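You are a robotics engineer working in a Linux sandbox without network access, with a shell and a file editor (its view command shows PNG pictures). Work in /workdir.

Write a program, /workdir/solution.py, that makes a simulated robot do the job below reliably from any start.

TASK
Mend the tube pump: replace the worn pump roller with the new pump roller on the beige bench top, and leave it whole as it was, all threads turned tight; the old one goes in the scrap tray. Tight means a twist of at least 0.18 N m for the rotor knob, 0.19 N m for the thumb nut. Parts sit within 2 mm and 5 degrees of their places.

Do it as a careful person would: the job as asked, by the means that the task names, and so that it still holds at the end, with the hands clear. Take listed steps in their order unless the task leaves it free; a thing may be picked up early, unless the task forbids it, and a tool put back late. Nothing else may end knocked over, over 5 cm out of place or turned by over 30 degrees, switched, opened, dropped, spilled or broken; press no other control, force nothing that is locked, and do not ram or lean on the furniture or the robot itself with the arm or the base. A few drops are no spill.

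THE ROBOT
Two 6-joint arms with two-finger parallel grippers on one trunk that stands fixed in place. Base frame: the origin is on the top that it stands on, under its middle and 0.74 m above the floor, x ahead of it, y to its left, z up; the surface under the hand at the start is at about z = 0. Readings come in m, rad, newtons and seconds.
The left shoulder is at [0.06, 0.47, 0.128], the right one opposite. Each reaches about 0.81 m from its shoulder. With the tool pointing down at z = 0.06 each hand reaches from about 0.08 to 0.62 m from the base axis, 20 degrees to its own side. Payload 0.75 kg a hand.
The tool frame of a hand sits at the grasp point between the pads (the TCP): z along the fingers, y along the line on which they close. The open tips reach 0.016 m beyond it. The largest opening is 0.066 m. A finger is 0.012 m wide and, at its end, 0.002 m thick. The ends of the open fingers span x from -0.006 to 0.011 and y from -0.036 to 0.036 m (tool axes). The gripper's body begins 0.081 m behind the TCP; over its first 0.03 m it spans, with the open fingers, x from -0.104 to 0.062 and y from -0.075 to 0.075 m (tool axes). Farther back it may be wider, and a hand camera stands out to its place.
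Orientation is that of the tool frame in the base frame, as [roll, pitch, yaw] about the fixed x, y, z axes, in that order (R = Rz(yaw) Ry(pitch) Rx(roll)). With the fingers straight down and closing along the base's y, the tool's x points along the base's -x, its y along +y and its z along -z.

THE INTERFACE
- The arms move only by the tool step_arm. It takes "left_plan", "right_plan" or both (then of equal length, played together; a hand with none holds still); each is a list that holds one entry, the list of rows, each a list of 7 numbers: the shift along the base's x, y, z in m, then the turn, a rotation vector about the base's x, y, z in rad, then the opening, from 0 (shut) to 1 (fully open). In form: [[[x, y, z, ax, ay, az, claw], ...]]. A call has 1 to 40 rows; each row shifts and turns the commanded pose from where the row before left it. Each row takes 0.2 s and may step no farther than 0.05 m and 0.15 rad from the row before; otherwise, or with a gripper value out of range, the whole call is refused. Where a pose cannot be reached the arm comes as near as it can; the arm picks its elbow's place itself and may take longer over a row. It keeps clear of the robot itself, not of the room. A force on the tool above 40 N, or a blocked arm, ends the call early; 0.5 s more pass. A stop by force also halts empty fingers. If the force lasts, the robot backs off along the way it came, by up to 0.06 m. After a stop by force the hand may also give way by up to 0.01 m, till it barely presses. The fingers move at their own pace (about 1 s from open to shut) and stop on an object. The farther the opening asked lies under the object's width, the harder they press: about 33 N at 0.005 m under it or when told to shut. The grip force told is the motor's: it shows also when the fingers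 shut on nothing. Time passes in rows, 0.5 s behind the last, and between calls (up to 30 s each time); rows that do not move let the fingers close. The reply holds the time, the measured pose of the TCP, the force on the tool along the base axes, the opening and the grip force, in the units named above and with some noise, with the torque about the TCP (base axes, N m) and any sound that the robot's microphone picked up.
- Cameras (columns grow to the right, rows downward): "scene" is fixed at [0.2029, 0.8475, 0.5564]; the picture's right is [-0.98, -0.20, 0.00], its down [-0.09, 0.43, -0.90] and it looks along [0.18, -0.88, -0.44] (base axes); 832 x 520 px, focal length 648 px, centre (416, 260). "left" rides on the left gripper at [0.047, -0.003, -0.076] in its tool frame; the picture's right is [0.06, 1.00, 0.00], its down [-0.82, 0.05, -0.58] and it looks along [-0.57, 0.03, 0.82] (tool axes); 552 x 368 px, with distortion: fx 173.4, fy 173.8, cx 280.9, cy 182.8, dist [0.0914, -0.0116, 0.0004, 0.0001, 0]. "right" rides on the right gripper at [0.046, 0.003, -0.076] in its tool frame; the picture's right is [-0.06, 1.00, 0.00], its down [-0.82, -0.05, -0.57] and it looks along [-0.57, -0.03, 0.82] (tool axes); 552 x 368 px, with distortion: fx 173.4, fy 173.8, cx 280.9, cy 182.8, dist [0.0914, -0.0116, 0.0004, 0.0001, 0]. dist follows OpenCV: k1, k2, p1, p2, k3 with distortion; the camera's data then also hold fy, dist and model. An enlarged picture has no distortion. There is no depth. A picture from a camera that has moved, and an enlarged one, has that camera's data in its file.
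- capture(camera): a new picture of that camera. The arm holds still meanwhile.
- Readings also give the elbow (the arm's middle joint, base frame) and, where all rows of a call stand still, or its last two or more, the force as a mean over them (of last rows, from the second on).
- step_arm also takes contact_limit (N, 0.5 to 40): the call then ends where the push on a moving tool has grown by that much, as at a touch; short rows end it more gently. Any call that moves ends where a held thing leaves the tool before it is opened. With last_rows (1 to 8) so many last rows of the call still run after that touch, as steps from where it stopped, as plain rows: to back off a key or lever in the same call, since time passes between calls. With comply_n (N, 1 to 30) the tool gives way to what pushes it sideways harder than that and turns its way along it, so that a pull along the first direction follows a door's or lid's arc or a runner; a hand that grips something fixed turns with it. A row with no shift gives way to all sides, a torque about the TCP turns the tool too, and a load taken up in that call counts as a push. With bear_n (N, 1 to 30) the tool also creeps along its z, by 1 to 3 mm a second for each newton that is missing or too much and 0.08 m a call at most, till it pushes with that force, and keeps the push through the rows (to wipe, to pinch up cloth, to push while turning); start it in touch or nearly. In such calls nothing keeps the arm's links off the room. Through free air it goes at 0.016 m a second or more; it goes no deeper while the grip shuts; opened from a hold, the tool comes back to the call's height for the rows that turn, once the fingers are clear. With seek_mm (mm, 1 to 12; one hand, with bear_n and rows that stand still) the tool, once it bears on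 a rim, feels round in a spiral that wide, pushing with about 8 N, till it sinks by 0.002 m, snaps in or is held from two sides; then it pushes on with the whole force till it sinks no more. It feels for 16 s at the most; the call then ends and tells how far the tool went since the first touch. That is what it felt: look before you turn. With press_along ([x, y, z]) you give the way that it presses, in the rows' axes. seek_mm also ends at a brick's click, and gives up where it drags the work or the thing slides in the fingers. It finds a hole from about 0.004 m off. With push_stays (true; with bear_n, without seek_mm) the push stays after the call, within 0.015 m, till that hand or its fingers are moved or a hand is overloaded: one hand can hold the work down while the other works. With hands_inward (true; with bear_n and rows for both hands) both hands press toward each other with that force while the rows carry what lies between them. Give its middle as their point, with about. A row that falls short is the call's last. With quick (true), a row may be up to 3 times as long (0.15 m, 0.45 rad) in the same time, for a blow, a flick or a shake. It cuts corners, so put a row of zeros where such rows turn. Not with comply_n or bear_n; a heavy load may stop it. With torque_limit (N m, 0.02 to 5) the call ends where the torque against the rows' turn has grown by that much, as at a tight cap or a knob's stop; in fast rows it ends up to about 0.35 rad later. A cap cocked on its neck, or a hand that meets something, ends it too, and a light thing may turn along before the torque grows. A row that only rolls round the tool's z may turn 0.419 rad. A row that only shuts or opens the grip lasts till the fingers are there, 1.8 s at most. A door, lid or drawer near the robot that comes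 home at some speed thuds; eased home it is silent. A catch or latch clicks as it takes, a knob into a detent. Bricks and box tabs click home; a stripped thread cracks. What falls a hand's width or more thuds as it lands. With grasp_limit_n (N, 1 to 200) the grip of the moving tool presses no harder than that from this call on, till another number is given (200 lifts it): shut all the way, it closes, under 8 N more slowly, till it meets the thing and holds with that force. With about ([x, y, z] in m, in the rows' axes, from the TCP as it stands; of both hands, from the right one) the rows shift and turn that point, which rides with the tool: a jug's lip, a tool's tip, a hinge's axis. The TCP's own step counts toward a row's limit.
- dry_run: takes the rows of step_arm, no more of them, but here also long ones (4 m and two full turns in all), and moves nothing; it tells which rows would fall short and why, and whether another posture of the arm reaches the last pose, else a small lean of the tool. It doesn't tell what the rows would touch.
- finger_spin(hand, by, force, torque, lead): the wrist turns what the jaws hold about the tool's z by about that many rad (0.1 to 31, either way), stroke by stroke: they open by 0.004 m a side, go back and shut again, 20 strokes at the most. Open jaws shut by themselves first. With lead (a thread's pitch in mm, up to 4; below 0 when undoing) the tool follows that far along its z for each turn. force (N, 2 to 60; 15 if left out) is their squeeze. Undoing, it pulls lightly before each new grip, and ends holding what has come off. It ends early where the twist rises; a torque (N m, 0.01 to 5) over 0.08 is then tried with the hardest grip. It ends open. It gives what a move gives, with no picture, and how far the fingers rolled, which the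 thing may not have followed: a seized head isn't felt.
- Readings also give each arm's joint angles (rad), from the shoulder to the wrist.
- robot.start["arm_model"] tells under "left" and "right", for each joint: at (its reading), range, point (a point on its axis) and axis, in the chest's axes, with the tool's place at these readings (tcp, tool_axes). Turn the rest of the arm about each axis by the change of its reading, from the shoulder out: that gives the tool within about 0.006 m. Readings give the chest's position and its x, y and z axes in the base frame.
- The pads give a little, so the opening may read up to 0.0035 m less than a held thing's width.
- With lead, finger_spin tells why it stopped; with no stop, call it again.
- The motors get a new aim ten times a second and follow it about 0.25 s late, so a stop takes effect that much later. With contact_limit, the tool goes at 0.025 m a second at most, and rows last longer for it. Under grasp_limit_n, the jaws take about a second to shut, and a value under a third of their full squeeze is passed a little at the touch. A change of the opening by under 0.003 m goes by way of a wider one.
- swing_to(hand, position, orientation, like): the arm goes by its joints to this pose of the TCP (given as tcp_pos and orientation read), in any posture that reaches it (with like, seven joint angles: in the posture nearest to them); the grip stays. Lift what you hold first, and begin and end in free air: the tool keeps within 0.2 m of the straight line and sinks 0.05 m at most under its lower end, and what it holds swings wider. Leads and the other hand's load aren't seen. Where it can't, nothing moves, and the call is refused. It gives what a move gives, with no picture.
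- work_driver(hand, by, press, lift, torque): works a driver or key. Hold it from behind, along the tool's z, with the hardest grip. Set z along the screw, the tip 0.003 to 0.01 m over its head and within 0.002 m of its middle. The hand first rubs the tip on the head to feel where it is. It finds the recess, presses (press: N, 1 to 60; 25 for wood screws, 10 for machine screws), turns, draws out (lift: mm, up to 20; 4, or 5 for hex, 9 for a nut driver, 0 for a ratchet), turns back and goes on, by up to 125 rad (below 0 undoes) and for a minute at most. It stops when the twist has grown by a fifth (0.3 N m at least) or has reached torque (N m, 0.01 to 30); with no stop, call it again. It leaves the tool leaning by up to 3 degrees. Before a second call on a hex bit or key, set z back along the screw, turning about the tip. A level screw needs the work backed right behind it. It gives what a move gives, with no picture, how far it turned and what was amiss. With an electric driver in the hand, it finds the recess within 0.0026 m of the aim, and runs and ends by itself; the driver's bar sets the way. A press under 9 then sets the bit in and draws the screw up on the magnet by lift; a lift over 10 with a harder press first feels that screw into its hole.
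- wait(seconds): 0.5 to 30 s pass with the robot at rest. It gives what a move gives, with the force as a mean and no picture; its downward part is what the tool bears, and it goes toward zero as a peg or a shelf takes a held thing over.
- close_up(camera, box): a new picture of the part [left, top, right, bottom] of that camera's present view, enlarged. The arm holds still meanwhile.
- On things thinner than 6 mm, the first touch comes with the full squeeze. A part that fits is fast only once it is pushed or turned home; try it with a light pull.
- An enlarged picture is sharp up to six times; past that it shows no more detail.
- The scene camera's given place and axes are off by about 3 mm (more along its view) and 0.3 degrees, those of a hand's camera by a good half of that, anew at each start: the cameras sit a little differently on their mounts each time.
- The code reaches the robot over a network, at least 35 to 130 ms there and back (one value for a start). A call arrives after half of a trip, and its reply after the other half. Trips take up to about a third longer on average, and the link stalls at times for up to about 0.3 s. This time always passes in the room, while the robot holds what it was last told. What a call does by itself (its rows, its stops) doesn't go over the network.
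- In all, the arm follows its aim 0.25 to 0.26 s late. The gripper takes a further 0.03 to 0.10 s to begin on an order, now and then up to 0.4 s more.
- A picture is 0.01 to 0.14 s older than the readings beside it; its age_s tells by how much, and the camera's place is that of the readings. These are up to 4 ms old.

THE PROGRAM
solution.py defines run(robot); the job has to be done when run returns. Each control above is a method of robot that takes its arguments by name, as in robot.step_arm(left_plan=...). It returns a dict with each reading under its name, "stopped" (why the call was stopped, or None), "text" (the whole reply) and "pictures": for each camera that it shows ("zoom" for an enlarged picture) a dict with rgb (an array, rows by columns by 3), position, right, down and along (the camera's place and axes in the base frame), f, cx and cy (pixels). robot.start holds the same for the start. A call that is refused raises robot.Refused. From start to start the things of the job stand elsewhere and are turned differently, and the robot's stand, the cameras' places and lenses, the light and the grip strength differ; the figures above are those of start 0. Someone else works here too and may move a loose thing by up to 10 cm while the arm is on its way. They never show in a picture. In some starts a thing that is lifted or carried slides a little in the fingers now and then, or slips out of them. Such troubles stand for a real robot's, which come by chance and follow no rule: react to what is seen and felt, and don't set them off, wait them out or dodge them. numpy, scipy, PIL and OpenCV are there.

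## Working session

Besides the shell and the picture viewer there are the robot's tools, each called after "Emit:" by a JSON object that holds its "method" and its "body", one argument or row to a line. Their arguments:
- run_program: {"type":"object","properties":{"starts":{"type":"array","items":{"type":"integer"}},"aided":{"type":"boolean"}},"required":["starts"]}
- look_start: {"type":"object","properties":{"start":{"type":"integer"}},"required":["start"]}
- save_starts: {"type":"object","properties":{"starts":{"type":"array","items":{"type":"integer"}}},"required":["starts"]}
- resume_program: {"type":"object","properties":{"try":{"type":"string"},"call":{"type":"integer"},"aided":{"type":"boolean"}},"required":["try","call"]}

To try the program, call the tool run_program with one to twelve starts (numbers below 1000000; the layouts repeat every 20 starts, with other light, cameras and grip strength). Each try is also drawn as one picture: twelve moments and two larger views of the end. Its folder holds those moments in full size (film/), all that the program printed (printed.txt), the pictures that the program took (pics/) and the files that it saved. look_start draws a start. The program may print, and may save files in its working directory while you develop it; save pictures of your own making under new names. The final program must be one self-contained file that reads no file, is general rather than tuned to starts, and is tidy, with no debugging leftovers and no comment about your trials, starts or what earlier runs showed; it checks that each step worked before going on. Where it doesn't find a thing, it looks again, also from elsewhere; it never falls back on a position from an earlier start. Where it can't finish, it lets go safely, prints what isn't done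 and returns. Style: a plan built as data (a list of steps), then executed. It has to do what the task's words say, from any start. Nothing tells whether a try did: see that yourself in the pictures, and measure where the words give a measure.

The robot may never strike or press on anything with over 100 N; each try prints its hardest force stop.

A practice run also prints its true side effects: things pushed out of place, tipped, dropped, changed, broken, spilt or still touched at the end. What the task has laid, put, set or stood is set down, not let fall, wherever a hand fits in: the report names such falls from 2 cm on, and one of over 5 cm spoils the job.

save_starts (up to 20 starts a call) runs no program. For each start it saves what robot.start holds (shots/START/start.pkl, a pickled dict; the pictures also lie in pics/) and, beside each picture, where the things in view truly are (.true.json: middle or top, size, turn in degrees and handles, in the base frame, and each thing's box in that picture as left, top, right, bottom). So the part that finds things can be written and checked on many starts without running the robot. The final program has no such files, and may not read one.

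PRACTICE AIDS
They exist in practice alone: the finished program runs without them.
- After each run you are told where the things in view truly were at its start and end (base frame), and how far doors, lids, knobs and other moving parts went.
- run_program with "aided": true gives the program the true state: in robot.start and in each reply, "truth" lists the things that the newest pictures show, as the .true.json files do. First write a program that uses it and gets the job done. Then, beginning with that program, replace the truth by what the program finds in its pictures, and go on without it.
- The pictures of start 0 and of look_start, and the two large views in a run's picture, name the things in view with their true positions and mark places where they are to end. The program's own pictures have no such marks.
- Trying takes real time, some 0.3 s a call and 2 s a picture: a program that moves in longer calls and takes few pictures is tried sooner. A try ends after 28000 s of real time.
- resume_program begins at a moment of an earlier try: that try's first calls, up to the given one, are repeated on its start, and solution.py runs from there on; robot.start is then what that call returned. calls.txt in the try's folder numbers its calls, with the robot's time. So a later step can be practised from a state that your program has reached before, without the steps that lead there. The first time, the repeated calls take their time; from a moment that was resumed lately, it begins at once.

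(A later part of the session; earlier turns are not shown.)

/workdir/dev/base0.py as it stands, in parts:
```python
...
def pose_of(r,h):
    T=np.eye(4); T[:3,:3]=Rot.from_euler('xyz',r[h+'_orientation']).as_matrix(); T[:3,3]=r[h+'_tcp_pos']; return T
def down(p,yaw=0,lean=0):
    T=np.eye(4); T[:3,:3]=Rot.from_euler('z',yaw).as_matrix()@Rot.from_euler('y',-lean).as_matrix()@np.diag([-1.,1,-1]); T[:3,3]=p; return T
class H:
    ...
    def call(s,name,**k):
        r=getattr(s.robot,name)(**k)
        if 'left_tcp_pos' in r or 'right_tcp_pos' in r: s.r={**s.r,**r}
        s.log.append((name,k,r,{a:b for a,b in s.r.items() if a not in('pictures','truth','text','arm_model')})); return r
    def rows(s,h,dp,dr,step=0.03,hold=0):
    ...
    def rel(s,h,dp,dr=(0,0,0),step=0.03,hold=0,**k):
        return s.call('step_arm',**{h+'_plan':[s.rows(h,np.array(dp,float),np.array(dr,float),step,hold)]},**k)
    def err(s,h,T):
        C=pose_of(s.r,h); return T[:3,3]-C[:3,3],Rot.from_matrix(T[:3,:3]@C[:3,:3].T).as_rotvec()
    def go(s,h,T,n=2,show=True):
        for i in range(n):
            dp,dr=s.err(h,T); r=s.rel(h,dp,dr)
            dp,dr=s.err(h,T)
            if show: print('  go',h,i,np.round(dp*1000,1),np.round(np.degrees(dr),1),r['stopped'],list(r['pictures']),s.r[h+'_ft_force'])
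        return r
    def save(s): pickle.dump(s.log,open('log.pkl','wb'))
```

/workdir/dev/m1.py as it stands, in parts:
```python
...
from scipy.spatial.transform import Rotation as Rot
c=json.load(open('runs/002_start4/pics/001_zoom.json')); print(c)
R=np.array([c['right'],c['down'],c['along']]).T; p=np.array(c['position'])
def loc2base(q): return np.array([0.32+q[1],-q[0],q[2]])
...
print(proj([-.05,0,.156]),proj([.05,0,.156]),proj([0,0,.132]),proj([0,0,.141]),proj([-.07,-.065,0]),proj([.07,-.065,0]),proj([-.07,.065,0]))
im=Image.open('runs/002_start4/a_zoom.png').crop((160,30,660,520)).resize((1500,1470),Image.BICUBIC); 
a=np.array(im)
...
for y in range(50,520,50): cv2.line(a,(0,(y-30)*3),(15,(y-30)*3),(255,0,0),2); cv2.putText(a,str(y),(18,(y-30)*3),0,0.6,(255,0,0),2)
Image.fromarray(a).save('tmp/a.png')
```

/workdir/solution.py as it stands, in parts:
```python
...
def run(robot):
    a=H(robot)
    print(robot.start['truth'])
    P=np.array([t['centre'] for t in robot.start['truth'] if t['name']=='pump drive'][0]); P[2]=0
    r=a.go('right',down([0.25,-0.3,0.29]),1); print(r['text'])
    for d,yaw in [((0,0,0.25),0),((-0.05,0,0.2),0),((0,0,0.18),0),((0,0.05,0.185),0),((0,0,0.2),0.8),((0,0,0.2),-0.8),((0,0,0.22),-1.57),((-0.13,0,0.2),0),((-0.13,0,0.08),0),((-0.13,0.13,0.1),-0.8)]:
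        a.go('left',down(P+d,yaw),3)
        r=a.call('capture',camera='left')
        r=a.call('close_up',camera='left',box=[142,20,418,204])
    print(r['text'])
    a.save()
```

```bash
cd /workdir; cat > dev/v0.py <<'EOF'
import numpy as np, cv2, pickle, json
from scipy.spatial.transform import Rotation as Rot
inv=np.linalg.inv
def frame(p=(0,0,0),rotvec=(0,0,0)):
    T=np.eye(4); T[:3,:3]=Rot.from_rotvec(np.array(rotvec,float)).as_matrix(); T[:3,3]=p; return T
def apply(T,P): return np.asarray(P)@T[:3,:3].T+T[:3,3]
class View:
    def __init__(s,pic):
        s.rgb=np.asarray(pic['rgb'],np.float32); s.f=pic['f']; s.c=np.array([pic['cx']-.5,pic['cy']-.5])
        s.T=np.eye(4); s.T[:3,:3]=Rot.from_matrix(np.array([pic['right'],pic['down'],pic['along']]).T).as_matrix(); s.T[:3,3]=pic['position']
        s.h,s.w=s.rgb.shape[:2]
    def pix(s,P): return P[...,:2]/np.maximum(P[...,2:],1e-3)*s.f+s.c
    def inside(s,uv,m=3): return (uv[...,0]>m)&(uv[...,0]<s.w-1-m)&(uv[...,1]>m)&(uv[...,1]<s.h-1-m)
def sample(img,uv):
    uv=np.asarray(uv,np.float32); sh=uv.shape[:-1]; uv=uv.reshape(sh[0],-1,2)
    o=cv2.remap(img,uv[...,0].copy(),uv[...,1].copy(),cv2.INTER_LINEAR,borderMode=cv2.BORDER_REPLICATE)
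    return o.reshape(sh+img.shape[2:])
def rbox(lo,hi,r):
    d=np.array([(i,j,4-i-j) for i in range(5) for j in range(5-i)],float); d/=np.linalg.norm(d,axis=1)[:,None]
    lo,hi=np.array(lo,float),np.array(hi,float); c,h=(lo+hi)/2,(hi-lo)/2
    return np.vstack([c+np.array((a,b,e))*(h-r+r*d) for a in(-1,1) for b in(-1,1) for e in(-1,1)])
def cyl(x,y,r,z0,z1,bev=0.0,n=48):
    a=np.arange(n)*2*np.pi/n
    return np.vstack([np.c_[x+q*np.cos(a),y+q*np.sin(a),np.full(n,z)] for q,z in([(r,z0),(r,z1)] if not bev else [(r-bev,z0),(r,z0+bev),(r,z1-bev),(r-bev,z1)])])
def outline(v,T,pts,spacing=4):
    uv=v.pix(apply(T,pts)); a=cv2.convexHull(uv.astype(np.float32),returnPoints=False)[:,0]; b=np.roll(a,-1)
    e=uv[b]-uv[a]; L=np.linalg.norm(e,axis=1)+1e-9; cum=np.r_[0,np.cumsum(L)]
    s=np.arange(0,min(cum[-1],20000)-1e-6,spacing); k=np.searchsorted(cum,s,side='right')-1; t=((s-cum[k])/L[k])[:,None]
    n=np.c_[e[k,1],-e[k,0]]/L[k,None]
    P=pts[a[k]]*(1-t)+pts[b[k]]*t; q=v.pix(apply(T,P))
    if np.sum((q-q.mean(0))*n)<0: n=-n
    ok=v.inside(q)
    return P[ok],q[ok],n[ok],(a[k][ok],b[k][ok],t[ok])
def edges(img,q,n,reach):
    s=np.arange(-reach-2,reach+2.1,.5); t=np.c_[-n[:,1],n[:,0]]
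    prof=sum(sample(img,q[:,None]+n[:,None]*s[None,:,None]+k*t[:,None]) for k in(-1,0,1))/3
    g=prof[:,4:]-prof[:,:-4]; s=s[2:-2]
    k=np.argmax((g*(1-.3*(s/(reach+1))**2))[:,2:-2],axis=1)+2; i=np.arange(len(q))
    a,b,c=g[i,k-2],g[i,k],g[i,k+2]
    d=s[k]+np.clip(.5*(a-c)/np.minimum(a-2*b+c,-1e-6),-.6,.6)
    return q+n*d[:,None],b
EOF
cat > dev/m3.py <<'EOF'
exec(open('dev/v0.py').read())
from scipy.optimize import least_squares
from PIL import Image
L=pickle.load(open('runs/003_start11/log.pkl','rb'))
pics=[r['pictures']['zoom'] for n,k,r,s in L if n=='close_up']
views=[View(pics[i]) for i in (0,1,2,3,4,5,6,7)]
Ts=[inv(v.T)@frame((.27,.05,0),(0,0,-np.pi/2)) for v in views]
c=json.load(open('runs/002_start4/pics/001_zoom.json')); c['rgb']=np.array(Image.open('runs/002_start4/a_zoom.png')); views.append(View(c)); Ts.append(inv(views[-1].T)@frame((.32,0,0),(0,0,-np.pi/2)))
par=dict(px=.0625,y0=-.047,y1=.047,z0=.066,z1=.072,pr=.0015,cx=.0285,cw=.0072,cy0=-.044,cy1=-.034,cz=.088,nr=.013,kr=.014,sr=.0065)
names=list(par)
def shapes(x):
    p=dict(zip(names,x)); S=[('teal',rbox((-p['px'],p['y0'],p['z0']),(p['px'],p['y1'],p['z1']),p['pr']))]
    for s in(-1,1):
        S.append(('white',rbox((s*p['cx']-p['cw'],p['cy0'],p['z1']-.001),(s*p['cx']+p['cw'],p['cy1'],p['cz']),.001)))
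        S.append(('black',cyl(s*.05,0,p['nr'],.144,.156,.001)))
    S.append(('orange',cyl(0,0,p['kr'],.120,.132,.001)))
    return S
def tealness(c): return (c[...,1]+c[...,2]-2*c[...,0])/(c.sum(-1)+30)
def meas(v,T,S,reach):
    out=[]
    for j,(kind,pts) in enumerate(S):
        P,q,n,idx=outline(v,T,pts)
        if not len(P): continue
        R=v.rgb[...,0]
        img={'teal':R,'white':-R,'black':v.rgb[...,1],'orange':v.rgb[...,2]-R}[kind]
        e,g=edges(np.ascontiguousarray(img),q,n,reach)
        a,b=sample(v.rgb,e-3*n),sample(v.rgb,e+3*n)
        if kind=='white': a,b=b,a
        if kind in('teal','white'): ok=(tealness(a)>.13)&(tealness(b)<tealness(a)-.1)&(b[:,0]>110)&(g>25)
        elif kind=='black': ok=(a.max(1)<85)&(g>25)&(abs(tealness(a))<.1)
        else: ok=(g>20)&(a[:,0]>a[:,2]+25)
        out.append((j,[i[ok] for i in idx],e[ok],n[ok]))
    return out
def res(v,T,S,M): return np.concatenate([((v.pix(apply(T,S[j][1][a]*(1-t)+S[j][1][b]*t))-e)*n).sum(1) for j,(a,b,t),e,n in M])
x=np.array([par[k] for k in names]); S=shapes(x)
for i,v in enumerate(views):
    teal=cv2.GaussianBlur(np.clip((tealness(v.rgb)-.1)/.1,0,1),(0,0),2)
    P,q,n,_=outline(v,Ts[i],S[0][1]); best=None
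    for ro in np.radians([-6,-3,0,3,6]):
      for ax in np.arange(-40,41,3)/v.f:
        for ay in np.arange(-40,41,3)/v.f:
            T=frame((0,0,0),(ax,ay,ro))@Ts[i]; q=v.pix(apply(T,P)); sc=np.sum(sample(teal,q-4*n)-sample(teal,q+4*n))
            if best is None or sc>best[0]: best=(sc,T)
    T=best[1]
    for reach in(10,8,5,3,3):
        M=meas(v,T,S,reach); r=least_squares(lambda d:res(v,T@frame(d[:3],d[3:]),S,M),np.zeros(6),loss='cauchy',f_scale=reach/5,x_scale=[1,1,1,10,10,10]); T=T@frame(r.x[:3],r.x[3:])
    Ts[i]=T; print(i,len(r.fun),np.median(abs(r.fun)))
for it in range(3):
    S=shapes(x); Ms=[meas(v,T,S,3) for v,T in zip(views,Ts)]; x0=x.copy()
    def F(z):
        S=shapes(z[:len(x)]); d=z[len(x):].reshape(-1,6)
        return np.concatenate([res(v,T@frame(e[:3],e[3:]),S,M) for v,T,M,e in zip(views,Ts,Ms,d)]+[(z[:len(x)]-x0)*300])
    r=least_squares(F,np.r_[x,np.zeros(6*len(Ts))],loss='cauchy',f_scale=.5,x_scale='jac',max_nfev=15); x=r.x[:len(x)]
    Ts=[T@frame(e[:3],e[3:]) for T,e in zip(Ts,r.x[len(x):].reshape(-1,6))]
    print(np.median(abs(r.fun)),{k:round(v*1000,2) for k,v in zip(names,x.tolist())})
W=np.zeros((372*2,552*3,3),np.uint8); S=shapes(x)
for k,i in enumerate([0,1,2,3,4,6]):
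    v=views[i]; im=v.rgb.astype(np.uint8).copy()
    for kind,pts in S:
        for u in outline(v,Ts[i],pts,3)[1]: im[int(round(u[1])),int(round(u[0]))]=(255,255,0)
    for j,_,e,n in meas(v,Ts[i],S,3):
        for u in e: im[min(371,int(round(u[1]))),min(551,int(round(u[0])))]=(255,0,0)
    W[(k//3)*372:(k//3+1)*372,(k%3)*552:(k%3+1)*552]=im
Image.fromarray(W).save('tmp/a.png')
for v,T in zip(views[:-1],Ts):
    C=frame((.27,.05,0),(0,0,-np.pi/2))@inv(T)
    print('cam true-read',np.round((C[:3,3]-v.T[:3,3])*1000,1),np.round(np.degrees(Rot.from_matrix(C[:3,:3]@v.T[:3,:3].T).as_rotvec()),2))
EOF
time python3 dev/m3.py
```

```text
0 220 0.48614705636362854
1 173 0.2343327935848526
2 219 0.4591420829429168
3 233 0.44240711872143224
4 254 0.5384715451832309
5 273 0.5631778535997335
6 241 0.32592692427827985
7 78 0.07774026953578485
8 246 0.250355929356115
0.24964730407989005 {'px': 63.44, 'y0': -47.95, 'y1': 47.92, 'z0': 65.59, 'z1': 72.69, 'pr': 2.64, 'cx': 30.62, 'cw': 7.1, 'cy0': -46.05, 'cy1': -35.39, 'cz': 88.51, 'nr': 12.94, 'kr': 13.98, 'sr': 6.5}
0.14379925941374608 {'px': 63.71, 'y0': -49.5, 'y1': 46.19, 'z0': 65.79, 'z1': 72.87, 'pr': 2.45, 'cx': 31.45, 'cw': 7.49, 'cy0': -47.64, 'cy1': -37.6, 'cz': 89.4, 'nr': 12.93, 'kr': 13.98, 'sr': 6.5}
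0.1300577504588969 {'px': 63.7, 'y0': -49.56, 'y1': 46.1, 'z0': 65.74, 'z1': 72.88, 'pr': 2.42, 'cx': 31.45, 'cw': 7.49, 'cy0': -47.75, 'cy1': -37.72, 'cz': 89.55, 'nr': 12.93, 'kr': 13.98, 'sr': 6.5}
cam true-read [-4.5 -4.2 -3.2] [-2.2   0.75  2.45]
cam true-read [-5.3 -4.7 -4. ] [-2.05  0.92  3.06]
cam true-read [-3.7 -4.1 -3.6] [-2.22  0.87  3.16]
cam true-read [-4.  -4.4 -3.1] [-2.44  0.77  3.4 ]
cam true-read [-3.1 -2.4 -2.5] [-2.06  0.9   3.01]
cam true-read [-6.1 -5.  -4.9] [-2.38  0.77  3.06]
cam true-read [-8.2 -4.3 -6.1] [-2.5   0.88  2.83]
cam true-read [-4.4 -5.8 -4.1] [-1.42  1.8   3.3 ]
real	0m27.343s
user	0m27.394s
sys	0m0.309s
```

View /workdir/tmp/a.png

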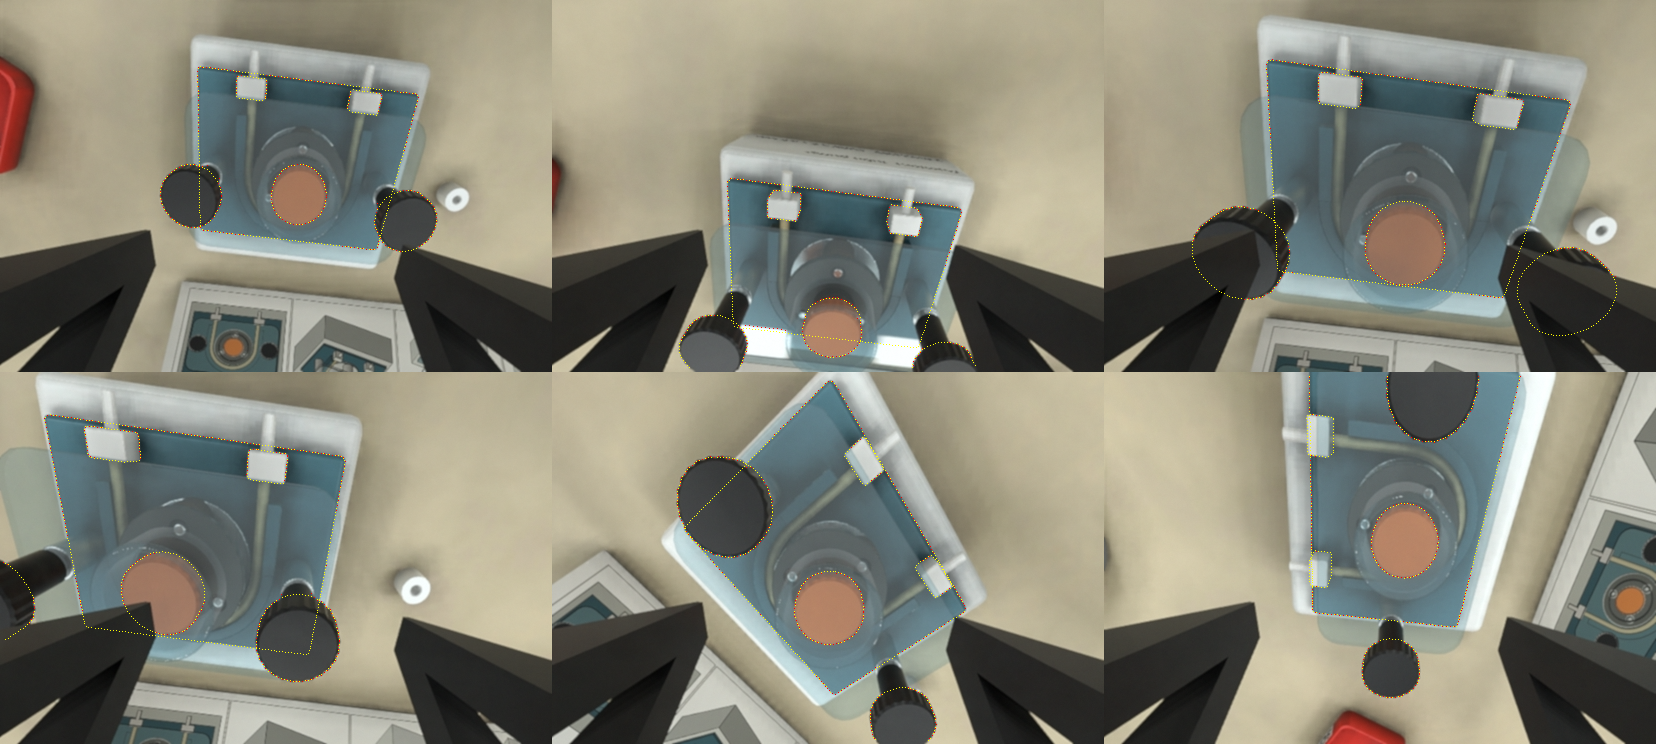

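```bash
cd /workdir
cat dev/base0.py > solution.py; cat >> solution.py <<'EOF'
def run(robot):
    a=H(robot)
    P=np.array([t['centre'] for t in robot.start['truth'] if t['name']=='pump drive'][0]); P[2]=0
    a.go('right',down([0.2,-0.33,0.25]),2,False)
    a.go('left',down([0.15,0.25,0.15]),2,False)
    for h in('left','right'):
        for c in (1,0.4,0):
            a.claw[h]=c; a.rel(h,(0,0,0),hold=5); print(h,c,a.r[h+'_finger_gap'],a.r[h+'_grasp_force'])
            a.call('close_up',camera=h,box=[200,110,362,218])
        a.claw[h]=1
    a.go('left',down(P+(0,0,0.2)),3,False)
    for yaw in (0,.6,1.2,.6,0,-.6,-1.2,-.6,0):
        a.go('left',down(P+(0,0,0.21),yaw),2,False)
        a.call('close_up',camera='left',box=[142,0,418,184])
    a.go('left',down(P+(0,0,0.19)),3,False)
    for ax in range(6):
        out=[]
        T0=pose_of(a.r,'left')
        for s in [1]*8+[-1]*16+[1]*8:
            d=np.zeros(6); d[ax]=s*(0.0015 if ax<3 else 0.006)
            a.rel('left',d[:3],d[3:])
            dp,dr=a.err('left',T0); out.append(-np.r_[dp*1000,dr*1000][ax])
        print(ax,np.round(out,1).tolist())
    a.save()
EOF
```

```text
(no output)
```

Emit:
{"method": "run_program", "body": {
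  "starts": [13],
  "aided": true
}}

```text
start 13: the program ran to its end; ended at 193 s after 241 calls; force stops 0; side effects: none; picture: runs/004_start13/film.png
truly, at the start (base frame, m): pump roller middle [0.282, 0.227, 0.011], turned 60.0 degrees; pump roller middle [0.329, 0.066, 0.087], turned -90.0 degrees; rotor disc middle [0.32, 0.05, 0.105], turned -90.0 degrees; pump guard middle [0.32, 0.05, 0.124], turned -90.0 degrees; rotor knob middle [0.32, 0.05, 0.122], turned -90.0 degrees; thumb nut middle [0.32, 0.1, 0.134], turned -90.0 degrees; thumb nut middle [0.32, 0.0, 0.134], turned -90.0 degrees; worn pump roller middle [0.302, 0.05, 0.087], turned -90.0 degrees; pump scrap top [0.25, -0.159, 0.004], turned -90.0 degrees; pump drive middle [0.32, 0.05, 0.06], turned -90.0 degrees; scrap tray middle [0.25, -0.159, 0.014], turned -90.0 degrees; leaflet middle [0.551, 0.106, 0.133], turned -88.0 degrees
truly, at the end (base frame, m): pump roller middle [0.282, 0.227, 0.011], turned 60.0 degrees; pump roller middle [0.329, 0.034, 0.087], turned -90.0 degrees; pump roller middle [0.329, 0.066, 0.087], turned -90.0 degrees; rotor disc middle [0.32, 0.05, 0.105], turned -90.0 degrees; pump guard middle [0.32, 0.05, 0.124], turned -90.0 degrees; rotor knob middle [0.32, 0.05, 0.122], turned -90.0 degrees; thumb nut middle [0.32, 0.1, 0.134], turned -90.0 degrees; thumb nut middle [0.32, 0.0, 0.134], turned -90.0 degrees; worn pump roller middle [0.302, 0.05, 0.087], turned -90.0 degrees; pump scrap top [0.25, -0.159, 0.004], turned -90.0 degrees; pump drive middle [0.32, 0.05, 0.06], turned -90.0 degrees; leaflet middle [0.551, 0.106, 0.133], turned -88.0 degrees; pinion middle [0.28, -0.41, 0.011], turned -88.0 degrees; scrap tray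 middle [0.25, -0.159, 0.014], turned -90.0 degrees; clamp finger middle [0.4, -0.45, 0.018], turned -96.0 degrees
left 1 0.0661 0.2
left 0.4 0.0259 0.1
left 0 0.0001 25.8
right 1 0.0658 0.0
right 0.4 0.0257 0.0
right 0 0.0001 25.7
0 [0.3, 1.2, 2.6, 4.3, 5.9, 7.5, 9.6, 11.2, 11.3, 11.3, 10.5, 8.7, 7.5, 5.4, 4.0, 2.1, 0.7, -0.7, -2.4, -4.9, -6.4, -7.5, -7.9, -10.2, -10.4, -10.3, -9.8, -8.5, -6.2, -5.1, -4.1, -2.9]
1 [0.5, 0.5, 1.6, 2.7, 3.8, 4.7, 6.7, 7.7, 7.7, 7.8, 7.4, 6.5, 5.2, 4.0, 2.7, 1.9, 0.1, -1.2, -2.8, -3.3, -6.0, -7.4, -8.7, -11.3, -11.5, -11.5, -10.4, -8.9, -7.8, -5.4, -4.7, -3.1]
2 [0.9, 1.2, 4.2, 6.3, 8.5, 9.1, 9.8, 12.7, 12.9, 13.1, 11.8, 11.7, 7.4, 7.4, 6.1, 1.3, -0.5, -1.3, -2.8, -3.6, -5.9, -6.0, -9.5, -10.9, -10.8, -10.1, -9.0, -6.3, -5.6, -1.3, -1.1, -0.0]
3 [-0.0, -2.1, -2.1, 2.9, 12.1, 15.1, 17.1, 27.1, 27.1, 22.1, 24.1, 23.1, 19.1, 10.2, 8.2, 7.0, -7.0, -7.0, -21.0, -21.0, -25.0, -33.0, -40.0, -42.0, -42.0, -35.0, -37.0, -31.0, -31.0, -28.0, -24.1, -19.1]
4 [5.0, 5.0, 12.0, 23.0, 23.0, 35.0, 35.0, 44.0, 42.0, 38.0, 33.0, 32.0, 27.0, 16.0, 16.0, 16.0, 3.9, 1.9, -5.0, -12.1, -14.1, -20.0, -29.1, -31.0, -33.1, -28.1, -26.1, -20.1, -17.1, -10.0, -10.0, -3.0]
5 [2.0, 5.2, 10.1, 17.1, 22.1, 31.1, 33.1, 43.1, 46.1, 38.1, 31.1, 24.1, 24.1, 17.1, 11.1, 4.2, -2.0, -7.0, -10.0, -17.0, -24.0, -33.0, -42.0, -42.0, -42.0, -37.0, -37.0, -30.0, -24.0, -19.0, -10.0, -5.0]
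```

```bash
cd /workdir; python3 -c "
import pickle, numpy as np
from PIL import Image
L=pickle.load(open('runs/004_start13/log.pkl','rb'))
ims=[r['pictures']['zoom'] for n,k,r,s in L if n=='close_up']
W=Image.new('RGB',(552*3,372*2))
for k in range(6): W.paste(Image.fromarray(ims[k]['rgb']),((k%3)*552,(k//3)*372)); print(ims[k]['f'],ims[k]['cx'],ims[k]['cy'])
W.save('tmp/a.png')
np.set_printoptions(suppress=True,linewidth=200)
S=[s for n,k,r,s in L][-192:]
q0=np.array(S[0]['left_joint angles'])
for s in S[64:96]: print(np.round((np.array(s['left_joint angles'])-q0)*1000).astype(int)[[0,1,3,4,5,6]], s['left_ft_force'], s['left_tcp_pos'], s['t'])
"
```

```text
602.3 275.7 249.7
602.3 275.7 249.7
602.3 275.7 249.7
602.3 275.7 249.7
602.3 275.7 249.7
602.3 275.7 249.7
[ 5 -4 -7 -1  2  1] [1.2, -3.2, 0.5] [0.3191, 0.0469, 0.1938] 96.4
[ 5 -4 -7 -1  7  1] [0.0, 1.1, 0.1] [0.3186, 0.0481, 0.1941] 97.2
[  5  -5 -16  -1  14   1] [0.0, 1.0, -1.6] [0.3187, 0.0479, 0.1971] 97.9
[  5  -5 -23  -1  21   1] [-1.0, 0.5, -1.9] [0.3187, 0.0483, 0.1992] 98.7
[  3  -5 -30  -1  28   1] [-0.4, 1.0, -2.1] [0.3186, 0.0487, 0.2014] 99.4
[  3  -5 -31  -1  29   1] [-1.6, 0.6, -1.5] [0.3189, 0.0485, 0.202] 100.2
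[  3  -5 -33  -1  33   1] [-0.3, 0.5, -1.6] [0.3184, 0.0491, 0.2027] 100.9
[  3  -5 -42  -1  38   1] [-0.4, 1.7, -1.9] [0.3186, 0.0489, 0.2056] 101.7
[  3  -7 -42  -1  38   1] [-0.8, -0.5, -0.7] [0.3186, 0.0489, 0.2058] 102.5
[  3  -7 -44  -1  36   1] [1.6, -2.0, 1.2] [0.319, 0.0481, 0.206] 103.2
[  3  -7 -38  -1  31   1] [1.9, -3.3, 1.9] [0.3193, 0.0481, 0.2047] 104.0
[  3  -7 -38  -1  28   1] [1.7, -2.0, 0.8] [0.3195, 0.0478, 0.2046] 104.7
[  3  -7 -24  -1  19   0] [2.6, -4.7, 0.6] [0.3192, 0.0482, 0.2003] 105.5
[  3  -7 -23  -1  19   0] [1.1, -3.6, 1.0] [0.3192, 0.0482, 0.2003] 106.2
[  3  -7 -17  -1  10   0] [1.5, -3.8, 1.5] [0.3199, 0.0477, 0.199] 107.0
[ 3 -7 -2 -3  0  0] [2.0, -3.1, 0.4] [0.3196, 0.0481, 0.1942] 107.7
[ 3 -7  5 -3 -5  0] [2.5, -3.0, 1.3] [0.3198, 0.0481, 0.1924] 108.5
[  3  -7   9  -3 -11   0] [2.0, -3.3, 0.4] [0.3198, 0.048, 0.1916] 109.2
[  3  -9  12  -3 -18   0] [1.8, -3.1, 1.5] [0.3199, 0.0475, 0.1901] 110.0
[  3  -9  16  -3 -21   0] [2.3, -3.1, 0.5] [0.3203, 0.0472, 0.1893] 110.9
[  3  -9  25  -3 -28   0] [2.0, -3.1, 1.7] [0.32, 0.0474, 0.187] 111.6
[  3  -9  25  -3 -28   0] [2.0, -2.5, 0.8] [0.32, 0.0475, 0.1869] 112.4
[  3  -9  37  -3 -37   0] [2.4, -4.0, 1.2] [0.3197, 0.0479, 0.1834] 113.1
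[  3  -9  42  -3 -42   0] [3.2, -4.3, 1.1] [0.3198, 0.0478, 0.182] 113.9
[  3 -11  42  -3 -42   0] [1.5, -2.3, 0.0] [0.3197, 0.0478, 0.1821] 114.6
[  3 -11  40  -3 -35   0] [-1.0, 0.6, -2.0] [0.3194, 0.0488, 0.1828] 115.4
[  3 -11  39  -3 -32   0] [0.0, 0.2, -2.0] [0.3191, 0.0489, 0.1839] 116.1
[  3 -11  30  -3 -26   0] [-0.2, 0.8, -3.0] [0.3192, 0.0487, 0.1866] 116.9
[  3 -11  26  -3 -23   0] [-0.9, 1.9, -0.9] [0.3194, 0.0489, 0.1873] 117.7
[  3 -11  12  -3 -12   0] [-0.3, 1.6, -1.5] [0.3196, 0.0486, 0.1916] 118.4
[  3 -12  12  -3 -11   0] [-0.4, 1.0, -0.9] [0.3194, 0.0489, 0.1918] 119.2
[  3 -12  11  -3  -5   0] [-1.2, 0.4, -1.8] [0.3192, 0.0491, 0.1929] 119.9
```

View /workdir/tmp/a.png

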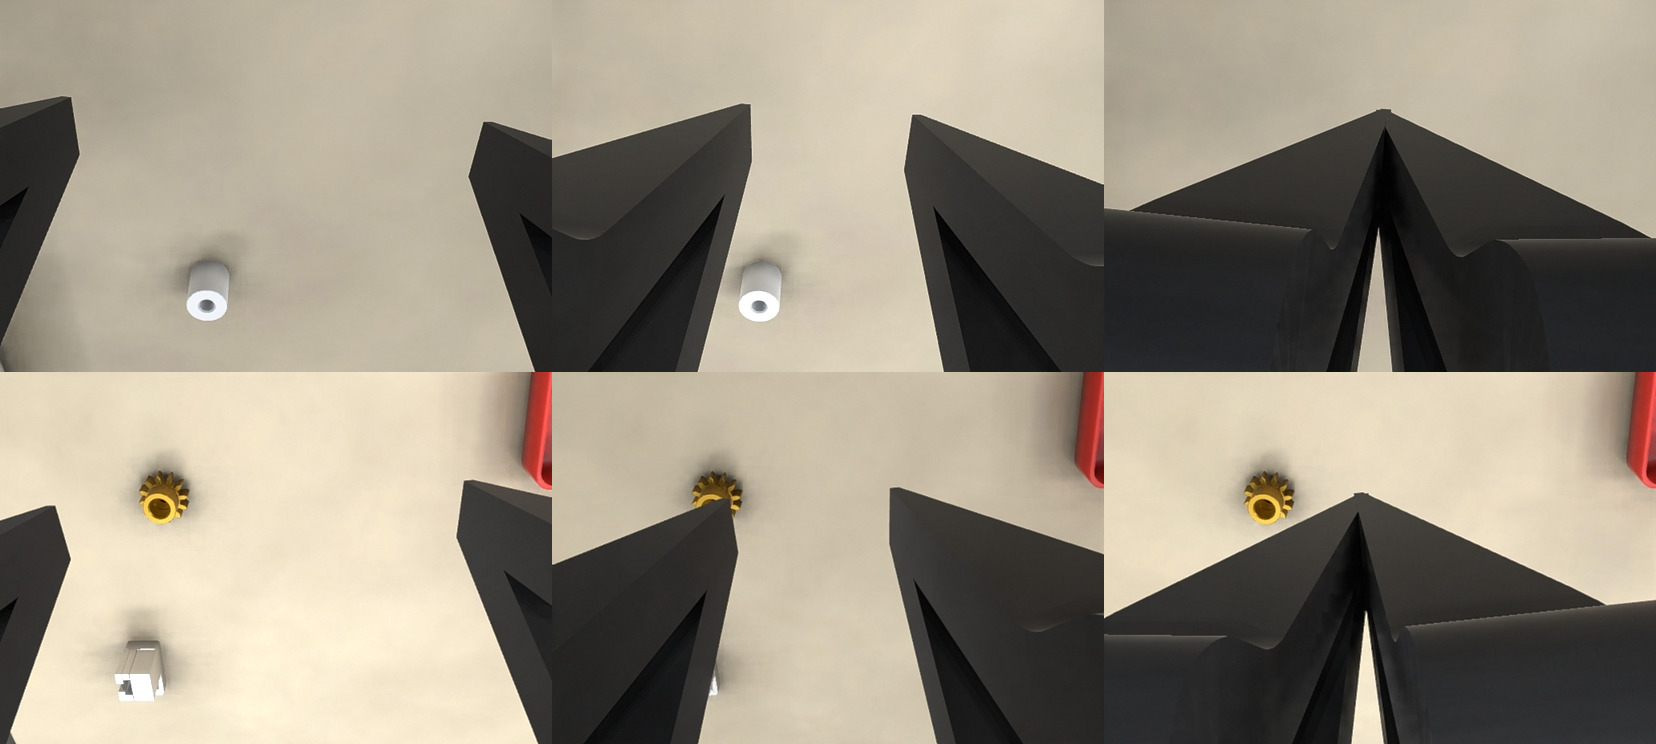

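```bash
cd /workdir; cat > dev/k0.py <<'EOF'
exec(open('dev/v0.py').read())
np.set_printoptions(suppress=True,linewidth=200,precision=4)
def pose_of(r,h):
    T=np.eye(4); T[:3,:3]=Rot.from_euler('xyz',r[h+'_orientation']).as_matrix(); T[:3,3]=r[h+'_tcp_pos']; return T
J=[0,1,3,4,5,6]
class Chain:
    def __init__(s,m,chest):
        s.at=np.array(m['at'])[J]; s.ax=np.array(m['axis'])[J]; s.ax/=np.linalg.norm(s.ax,axis=1)[:,None]; s.pt=np.array(m['point'])[J]+chest
        s.T0=np.eye(4); s.T0[:3,:3]=Rot.from_matrix(np.array(m['tool_axes']).T).as_matrix(); s.T0[:3,3]=np.array(m['tcp'])+chest
    def fk(s,q):
        T=np.eye(4)
        for a,p,d in zip(s.ax,s.pt,q-s.at):
            G=frame(p,a*d)@frame(-p); T=T@G
        return T@s.T0
def diff(A,B): return np.r_[(A[:3,3]-B[:3,3])*1000,np.degrees(Rot.from_matrix(A[:3,:3]@B[:3,:3].T).as_rotvec())]
def tealness(c): return (c[...,1]+c[...,2]-2*c[...,0])/(c.sum(-1)+30)
from scipy.optimize import least_squares
PL=[('teal',rbox((-.064,-.05,.066),(.064,.046,.072),.002))]+[('white',rbox((s*.0315-.0075,-.048,.071),(s*.0315+.0075,-.038,.089),.001)) for s in(-1,1)]
EX=[('black',cyl(s*.05,0,.01295,.144,.156,.001)) for s in(-1,1)]+[('orange',cyl(0,0,.014,.12,.132,.001))]
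src=open('dev/m3.py').read(); exec(src[src.index('def meas'):src.index('x=np.array([par')])
def track(v,T,S,coarse=True):
    if coarse:
        teal=cv2.GaussianBlur(np.clip((tealness(v.rgb)-.1)/.1,0,1),(0,0),2)
        P,q,n,_=outline(v,T,S[0][1],8); G=[frame((0,0,0),(ax,ay,ro))@T for ro in np.radians([-6,-3,0,3,6]) for ax in np.arange(-40,41,4)/v.f for ay in np.arange(-40,41,4)/v.f]
        q=np.array([v.pix(apply(g,P)) for g in G]); T=G[np.argmax((sample(teal,q-4*n)-sample(teal,q+4*n)).sum(1))]
    for reach in(10,8,5,3,3):
        M=meas(v,T,S,reach); r=least_squares(lambda d:res(v,T@frame(d[:3],d[3:]),S,M),np.zeros(6),loss='cauchy',f_scale=reach/6,x_scale=[1,1,1,10,10,10]); T=T@frame(r.x[:3],r.x[3:])
    return T,len(r.fun),np.median(abs(r.fun))
EOF
cat > dev/m4.py <<'EOF'
exec(open('dev/k0.py').read())
L=pickle.load(open('runs/004_start13/log.pkl','rb')); st=pickle.load(open('shots/13/start.pkl','rb'))
ch=Chain(st['arm_model']['left'],np.array([0,0,.128]))
print('fk err',np.array([diff(ch.fk(np.array(s['left_joint angles'])[J]),pose_of(s,'left')) for n,k,r,s in L[::30]]).round(2))
Z=[(r['pictures']['zoom'],s,k['camera']) for n,k,r,s in L if n=='close_up']
for h in('left','right'):
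    X=[inv(pose_of(s,h))@View(p).T for p,s,c in Z if c==h]; print(h,np.mean([x[:3,3] for x in X],0),Rot.from_matrix([x[:3,:3] for x in X]).mean().as_matrix().T)
W=frame((.32,.05,0),(0,0,-np.pi/2)); Cs=[]
for p,s,c in Z[6:]:
    v=View(p); T,n,m=track(v,inv(v.T)@W,PL+EX); T2,n2,m2=track(v,T,PL,False)
    X=inv(pose_of(s,'left'))@v.T
    C=W@inv(T); Cs.append((C,v.T,np.array(s['left_joint angles'])[J],X))
    tip=np.array([0,0,.128]); a=apply(inv(T),apply(T2,[0,0,.115]))
    print(n,round(m,2),diff(C@inv(X),v.T@inv(X)).round(2),'plate only',((a-[0,0,.115])*1000).round(2),diff(inv(T2),inv(T))[3:].round(2))
def F(z): return np.concatenate([diff(ch.fk(q+z[:6])@inv(ch.fk(q))@Cr@inv(X)@frame((z[6],z[7],0))@X,frame(z[8:11])@C)*[1,1,1,3,3,3] for C,Cr,q,X in Cs]+[z[:6]*10,z[8:11]*300])
r=least_squares(F,np.zeros(11)); print(np.degrees(r.x[:6]),r.x[6:]*1000); print(r.fun[:-9].reshape(-1,6).round(2))
# finger corners
def corners(v):
    g=v.rgb[...,1]; m=(g<110).astype(np.uint8)
    out=[]
    for c in cv2.findContours(m,cv2.RETR_EXTERNAL,cv2.CHAIN_APPROX_NONE)[0]:
        if cv2.contourArea(c)>3000: out.append(cv2.approxPolyDP(c,1.2,True)[:,0])
    return out
for p,s,h in Z[:6]:
    v=View(p); X=inv(pose_of(s,h))@v.T; print(h,s[h+'_finger_gap'])
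    for c in corners(v):
        c=c[(c[:,1]<200)&(c[:,0]>5)&(c[:,0]<546)]
        d=np.c_[(c-v.c)/v.f,np.ones(len(c))]@X[:3,:3].T; P=X[:3,3]+d*((.016-X[2,3])/d[:,2:]); print('  ',[(tuple(a.tolist()),tuple((b[:2]*1000).round(1).tolist())) for a,b in zip(c,P)])
EOF
time python3 dev/m4.py
```

```text
fk err [[ 0.07  0.26 -0.42  0.06 -0.03 -0.06]
 [-0.09 -0.18 -0.22  0.01  0.03 -0.01]
 [-0.29 -0.06 -0.18  0.1   0.02  0.02]
 [-0.35 -0.19  0.55 -0.08  0.01 -0.1 ]
 [ 0.33 -0.16 -0.59  0.03  0.02  0.01]
 [-0.05 -0.06  0.47  0.03 -0.06 -0.03]
 [ 0.19  0.09  0.11  0.02 -0.1   0.08]
 [ 0.4   0.13  0.29 -0.12 -0.08  0.11]
 [-0.41  0.11  0.1  -0.07  0.   -0.01]]
left [ 0.0464 -0.0035 -0.0756] [[ 0.0594  0.9982 -0.    ]
 [-0.8172  0.0486 -0.5743]
 [-0.5733  0.0342  0.8187]]
right [ 0.0462  0.0032 -0.0755] [[-0.0604  0.9982  0.0008]
 [-0.8174 -0.0491 -0.574 ]
 [-0.573  -0.0353  0.8188]]
284 0.16 [ 3.35  3.52 -0.69  1.34 -0.16 -2.88] plate only [-0.06  0.03 -0.08] [ 0.03  0.07 -0.01]
310 0.11 [ 3.34  4.14 -0.85  1.4  -0.25 -2.89] plate only [-0.08  0.19  0.02] [ 0.2   0.07 -0.01]
308 0.11 [ 2.58  4.83 -0.67  1.41 -0.24 -2.9 ] plate only [-0.16  0.06  0.02] [0.06 0.15 0.01]
311 0.1 [ 3.31  4.22 -0.54  1.37 -0.26 -2.91] plate only [-0.08  0.17 -0.03] [ 0.18  0.07 -0.02]
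287 0.14 [ 3.56  3.52 -0.77  1.31 -0.12 -2.9 ] plate only [-0.03  0.03 -0.07] [ 0.03  0.03 -0.01]
281 0.1 [ 3.26  2.71 -0.72  1.34 -0.19 -2.9 ] plate only [ 0.04  0.14 -0.  ] [ 0.14 -0.03  0.  ]
287 0.1 [ 2.39  2.5  -0.66  1.32 -0.19 -2.88] plate only [0.07 0.01 0.03] [ 0.   -0.07 -0.02]
274 0.1 [ 3.17  3.06 -0.57  1.37 -0.18 -2.87] plate only [ 0.06  0.1  -0.04] [ 0.11 -0.04  0.01]
258 0.13 [ 3.59  3.67 -0.8   1.37 -0.16 -2.9 ] plate only [-0.03  0.01 -0.04] [ 0.    0.03 -0.01]
[-0.0538  0.3883 -0.476  -0.9275  1.1202 -3.1035] [-1.2319  0.0268 -0.2262  0.0978 -0.1298]
[[ 0.02  0.03 -0.04  0.06 -0.09 -0.02]
 [-0.    0.19  0.25 -0.1   0.2   0.02]
 [ 0.2  -0.02  0.07 -0.13  0.17  0.02]
 [-0.    0.09 -0.15 -0.05  0.15  0.01]
 [-0.19  0.    0.04  0.1  -0.16 -0.  ]
 [-0.08  0.17 -0.04  0.01 -0.05  0.  ]
 [ 0.19 -0.09 -0.08  0.11 -0.07 -0.03]
 [ 0.04 -0.22 -0.11  0.06 -0.03 -0.01]
 [-0.19 -0.14  0.06 -0.02 -0.14  0.03]]
left 0.0661
   [((483, 122), (9.5, 32.2)), ((471, 165), (1.8, 32.2)), ((469, 178), (-0.7, 32.5)), ((493, 122), (9.6, 33.9))]
   [((70, 97), (9.8, -34.1)), ((61, 96), (9.9, -35.5)), ((79, 154), (-0.1, -33.9))]
left 0.0259
   [((360, 115), (9.7, 11.9)), ((352, 171), (-0.4, 12.0)), ((375, 117), (9.5, 14.4))]
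   [((197, 104), (9.9, -14.1)), ((183, 105), (9.6, -16.3)), ((199, 161), (-0.1, -13.9))]
left 0.0001
   [((287, 113), (9.3, 0.6)), ((285, 109), (9.9, 0.2)), ((276, 109), (9.9, -1.2)), ((58, 196), (-8.3, -38.2))]
right 0.0658
   [((54, 134), (7.4, -35.5)), ((45, 134), (7.5, -37.0)), ((69, 189), (-2.9, -35.7)), ((68, 180), (-1.1, -35.4))]
   [((464, 109), (7.7, 30.9)), ((457, 166), (-2.4, 30.9)), ((479, 109), (7.6, 33.3))]
   [((529, 0), (23.8, 38.3)), ((524, 23), (20.6, 38.1)), ((523, 49), (16.7, 38.6)), ((518, 72), (13.3, 38.5)), ((518, 83), (11.5, 38.8)), ((521, 87), (10.8, 39.3)), ((522, 94), (9.7, 39.7)), ((541, 114), (6.1, 43.3))]
right 0.0257
   [((338, 116), (7.7, 10.9)), ((338, 175), (-3.0, 10.9)), ((349, 116), (7.6, 12.6))]
   [((180, 103), (11.4, -14.2)), ((164, 98), (12.4, -16.5)), ((162, 100), (12.1, -16.9)), ((155, 99), (12.3, -18.0)), ((144, 108), (10.9, -20.0)), ((144, 112), (10.3, -20.1)), ((140, 119), (9.1, -21.0)), ((143, 118), (9.3, -20.5)), ((149, 122), (8.5, -19.6)), ((147, 125), (8.0, -20.1)), ((143, 124), (8.2, -20.7)), ((140, 130), (7.2, -21.4)), ((144, 129), (7.4, -20.7)), ((151, 122), (8.5, -19.3)), ((157, 121), (8.6, -18.3)), ((165, 122), (8.4, -17.1)), ((170, 125), (7.8, -16.3)), ((169, 127), (7.5, -16.6)), ((156, 127), (7.6, -18.7)), ((152, 129), (7.3, -19.4)), ((148, 135), (6.3, -20.2)), ((185, 183), (-2.9, -15.5)), ((179, 145), (4.2, -15.4)), ((180, 142), (4.7, -15.2)), ((182, 143), (4.5, -14.9)), ((183, 138), (5.4, -14.6)), ((178, 136), (5.8, -15.3)), ((178, 123), (8.1, -15.0)), ((188, 124), (7.8, -13.4)), ((190, 118), (8.8, -12.9)), ((188, 111), (10.0, -13.1)), ((182, 107), (10.7, -13.9))]
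   [((523, 0), (23.8, 37.4)), ((523, 2), (23.5, 37.5)), ((519, 4), (23.3, 36.9)), ((516, 23), (20.6, 37.0)), ((517, 27), (20.0, 37.2)), ((515, 30), (19.6, 37.0)), ((516, 34), (19.0, 37.2)), ((514, 35), (18.9, 37.0)), ((516, 51), (16.5, 37.7)), ((514, 54), (16.0, 37.4)), ((514, 70), (13.6, 37.8)), ((516, 82), (11.6, 38.5)), ((524, 95), (9.5, 40.1)), ((543, 114), (6.1, 43.7))]
right 0.0001
   [((259, 121), (7.5, -1.9)), ((251, 121), (7.6, -3.2)), ((249, 125), (7.0, -3.5))]
   [((528, 0), (23.7, 38.1)), ((523, 30), (19.4, 38.2)), ((524, 35), (18.7, 38.4)), ((519, 76), (12.5, 38.8)), ((520, 81), (11.7, 39.0)), ((522, 82), (11.5, 39.4)), ((522, 90), (10.2, 39.6)), ((524, 94), (9.5, 40.0)), ((541, 112), (6.3, 43.3))]
real	0m7.384s
user	0m5.863s
sys	0m0.402s
```

```bash
cd /workdir
cat dev/base0.py > solution.py; cat >> solution.py <<'EOF'
def run(robot):
    a=H(robot)
    P=np.array([t['centre'] for t in robot.start['truth'] if t['name']=='pump drive'][0]); P[2]=0
    home={'right':down([0.17,-0.3,0.27]),'left':down([0.17,0.3,0.27])}
    for h in home: a.go(h,home[h],1,False)
    for h,sg in(('left',1),('right',-1)):
        for c in (0.4,1):
            a.claw[h]=c; a.rel(h,(0,0,0),hold=5)
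            a.call('close_up',camera=h,box=[200,110,362,218])
        for yaw in (0,.7,1.4,0,-.7,-1.4):
            a.go(h,down(P+(-0.04,sg*0.05,0.21),yaw),2,False)
            a.call('close_up',camera=h,box=[110,0,450,226])
        a.go(h,down(P+(-0.04,sg*0.05,0.25)),1,False)
        a.go(h,home[h],1,False)
        for p in ((-0.15,0,0.06),(-0.15,sg*0.15,0.05),(-0.15,sg*0.1,0.2)):
            a.go(h,down(P+p,-sg*0.7 if p[1] else 0),2,False)
            a.call('close_up',camera=h,box=[110,100,450,326])
        a.go(h,home[h],1,False)
    a.save()
EOF
```

```text
(no output)
```

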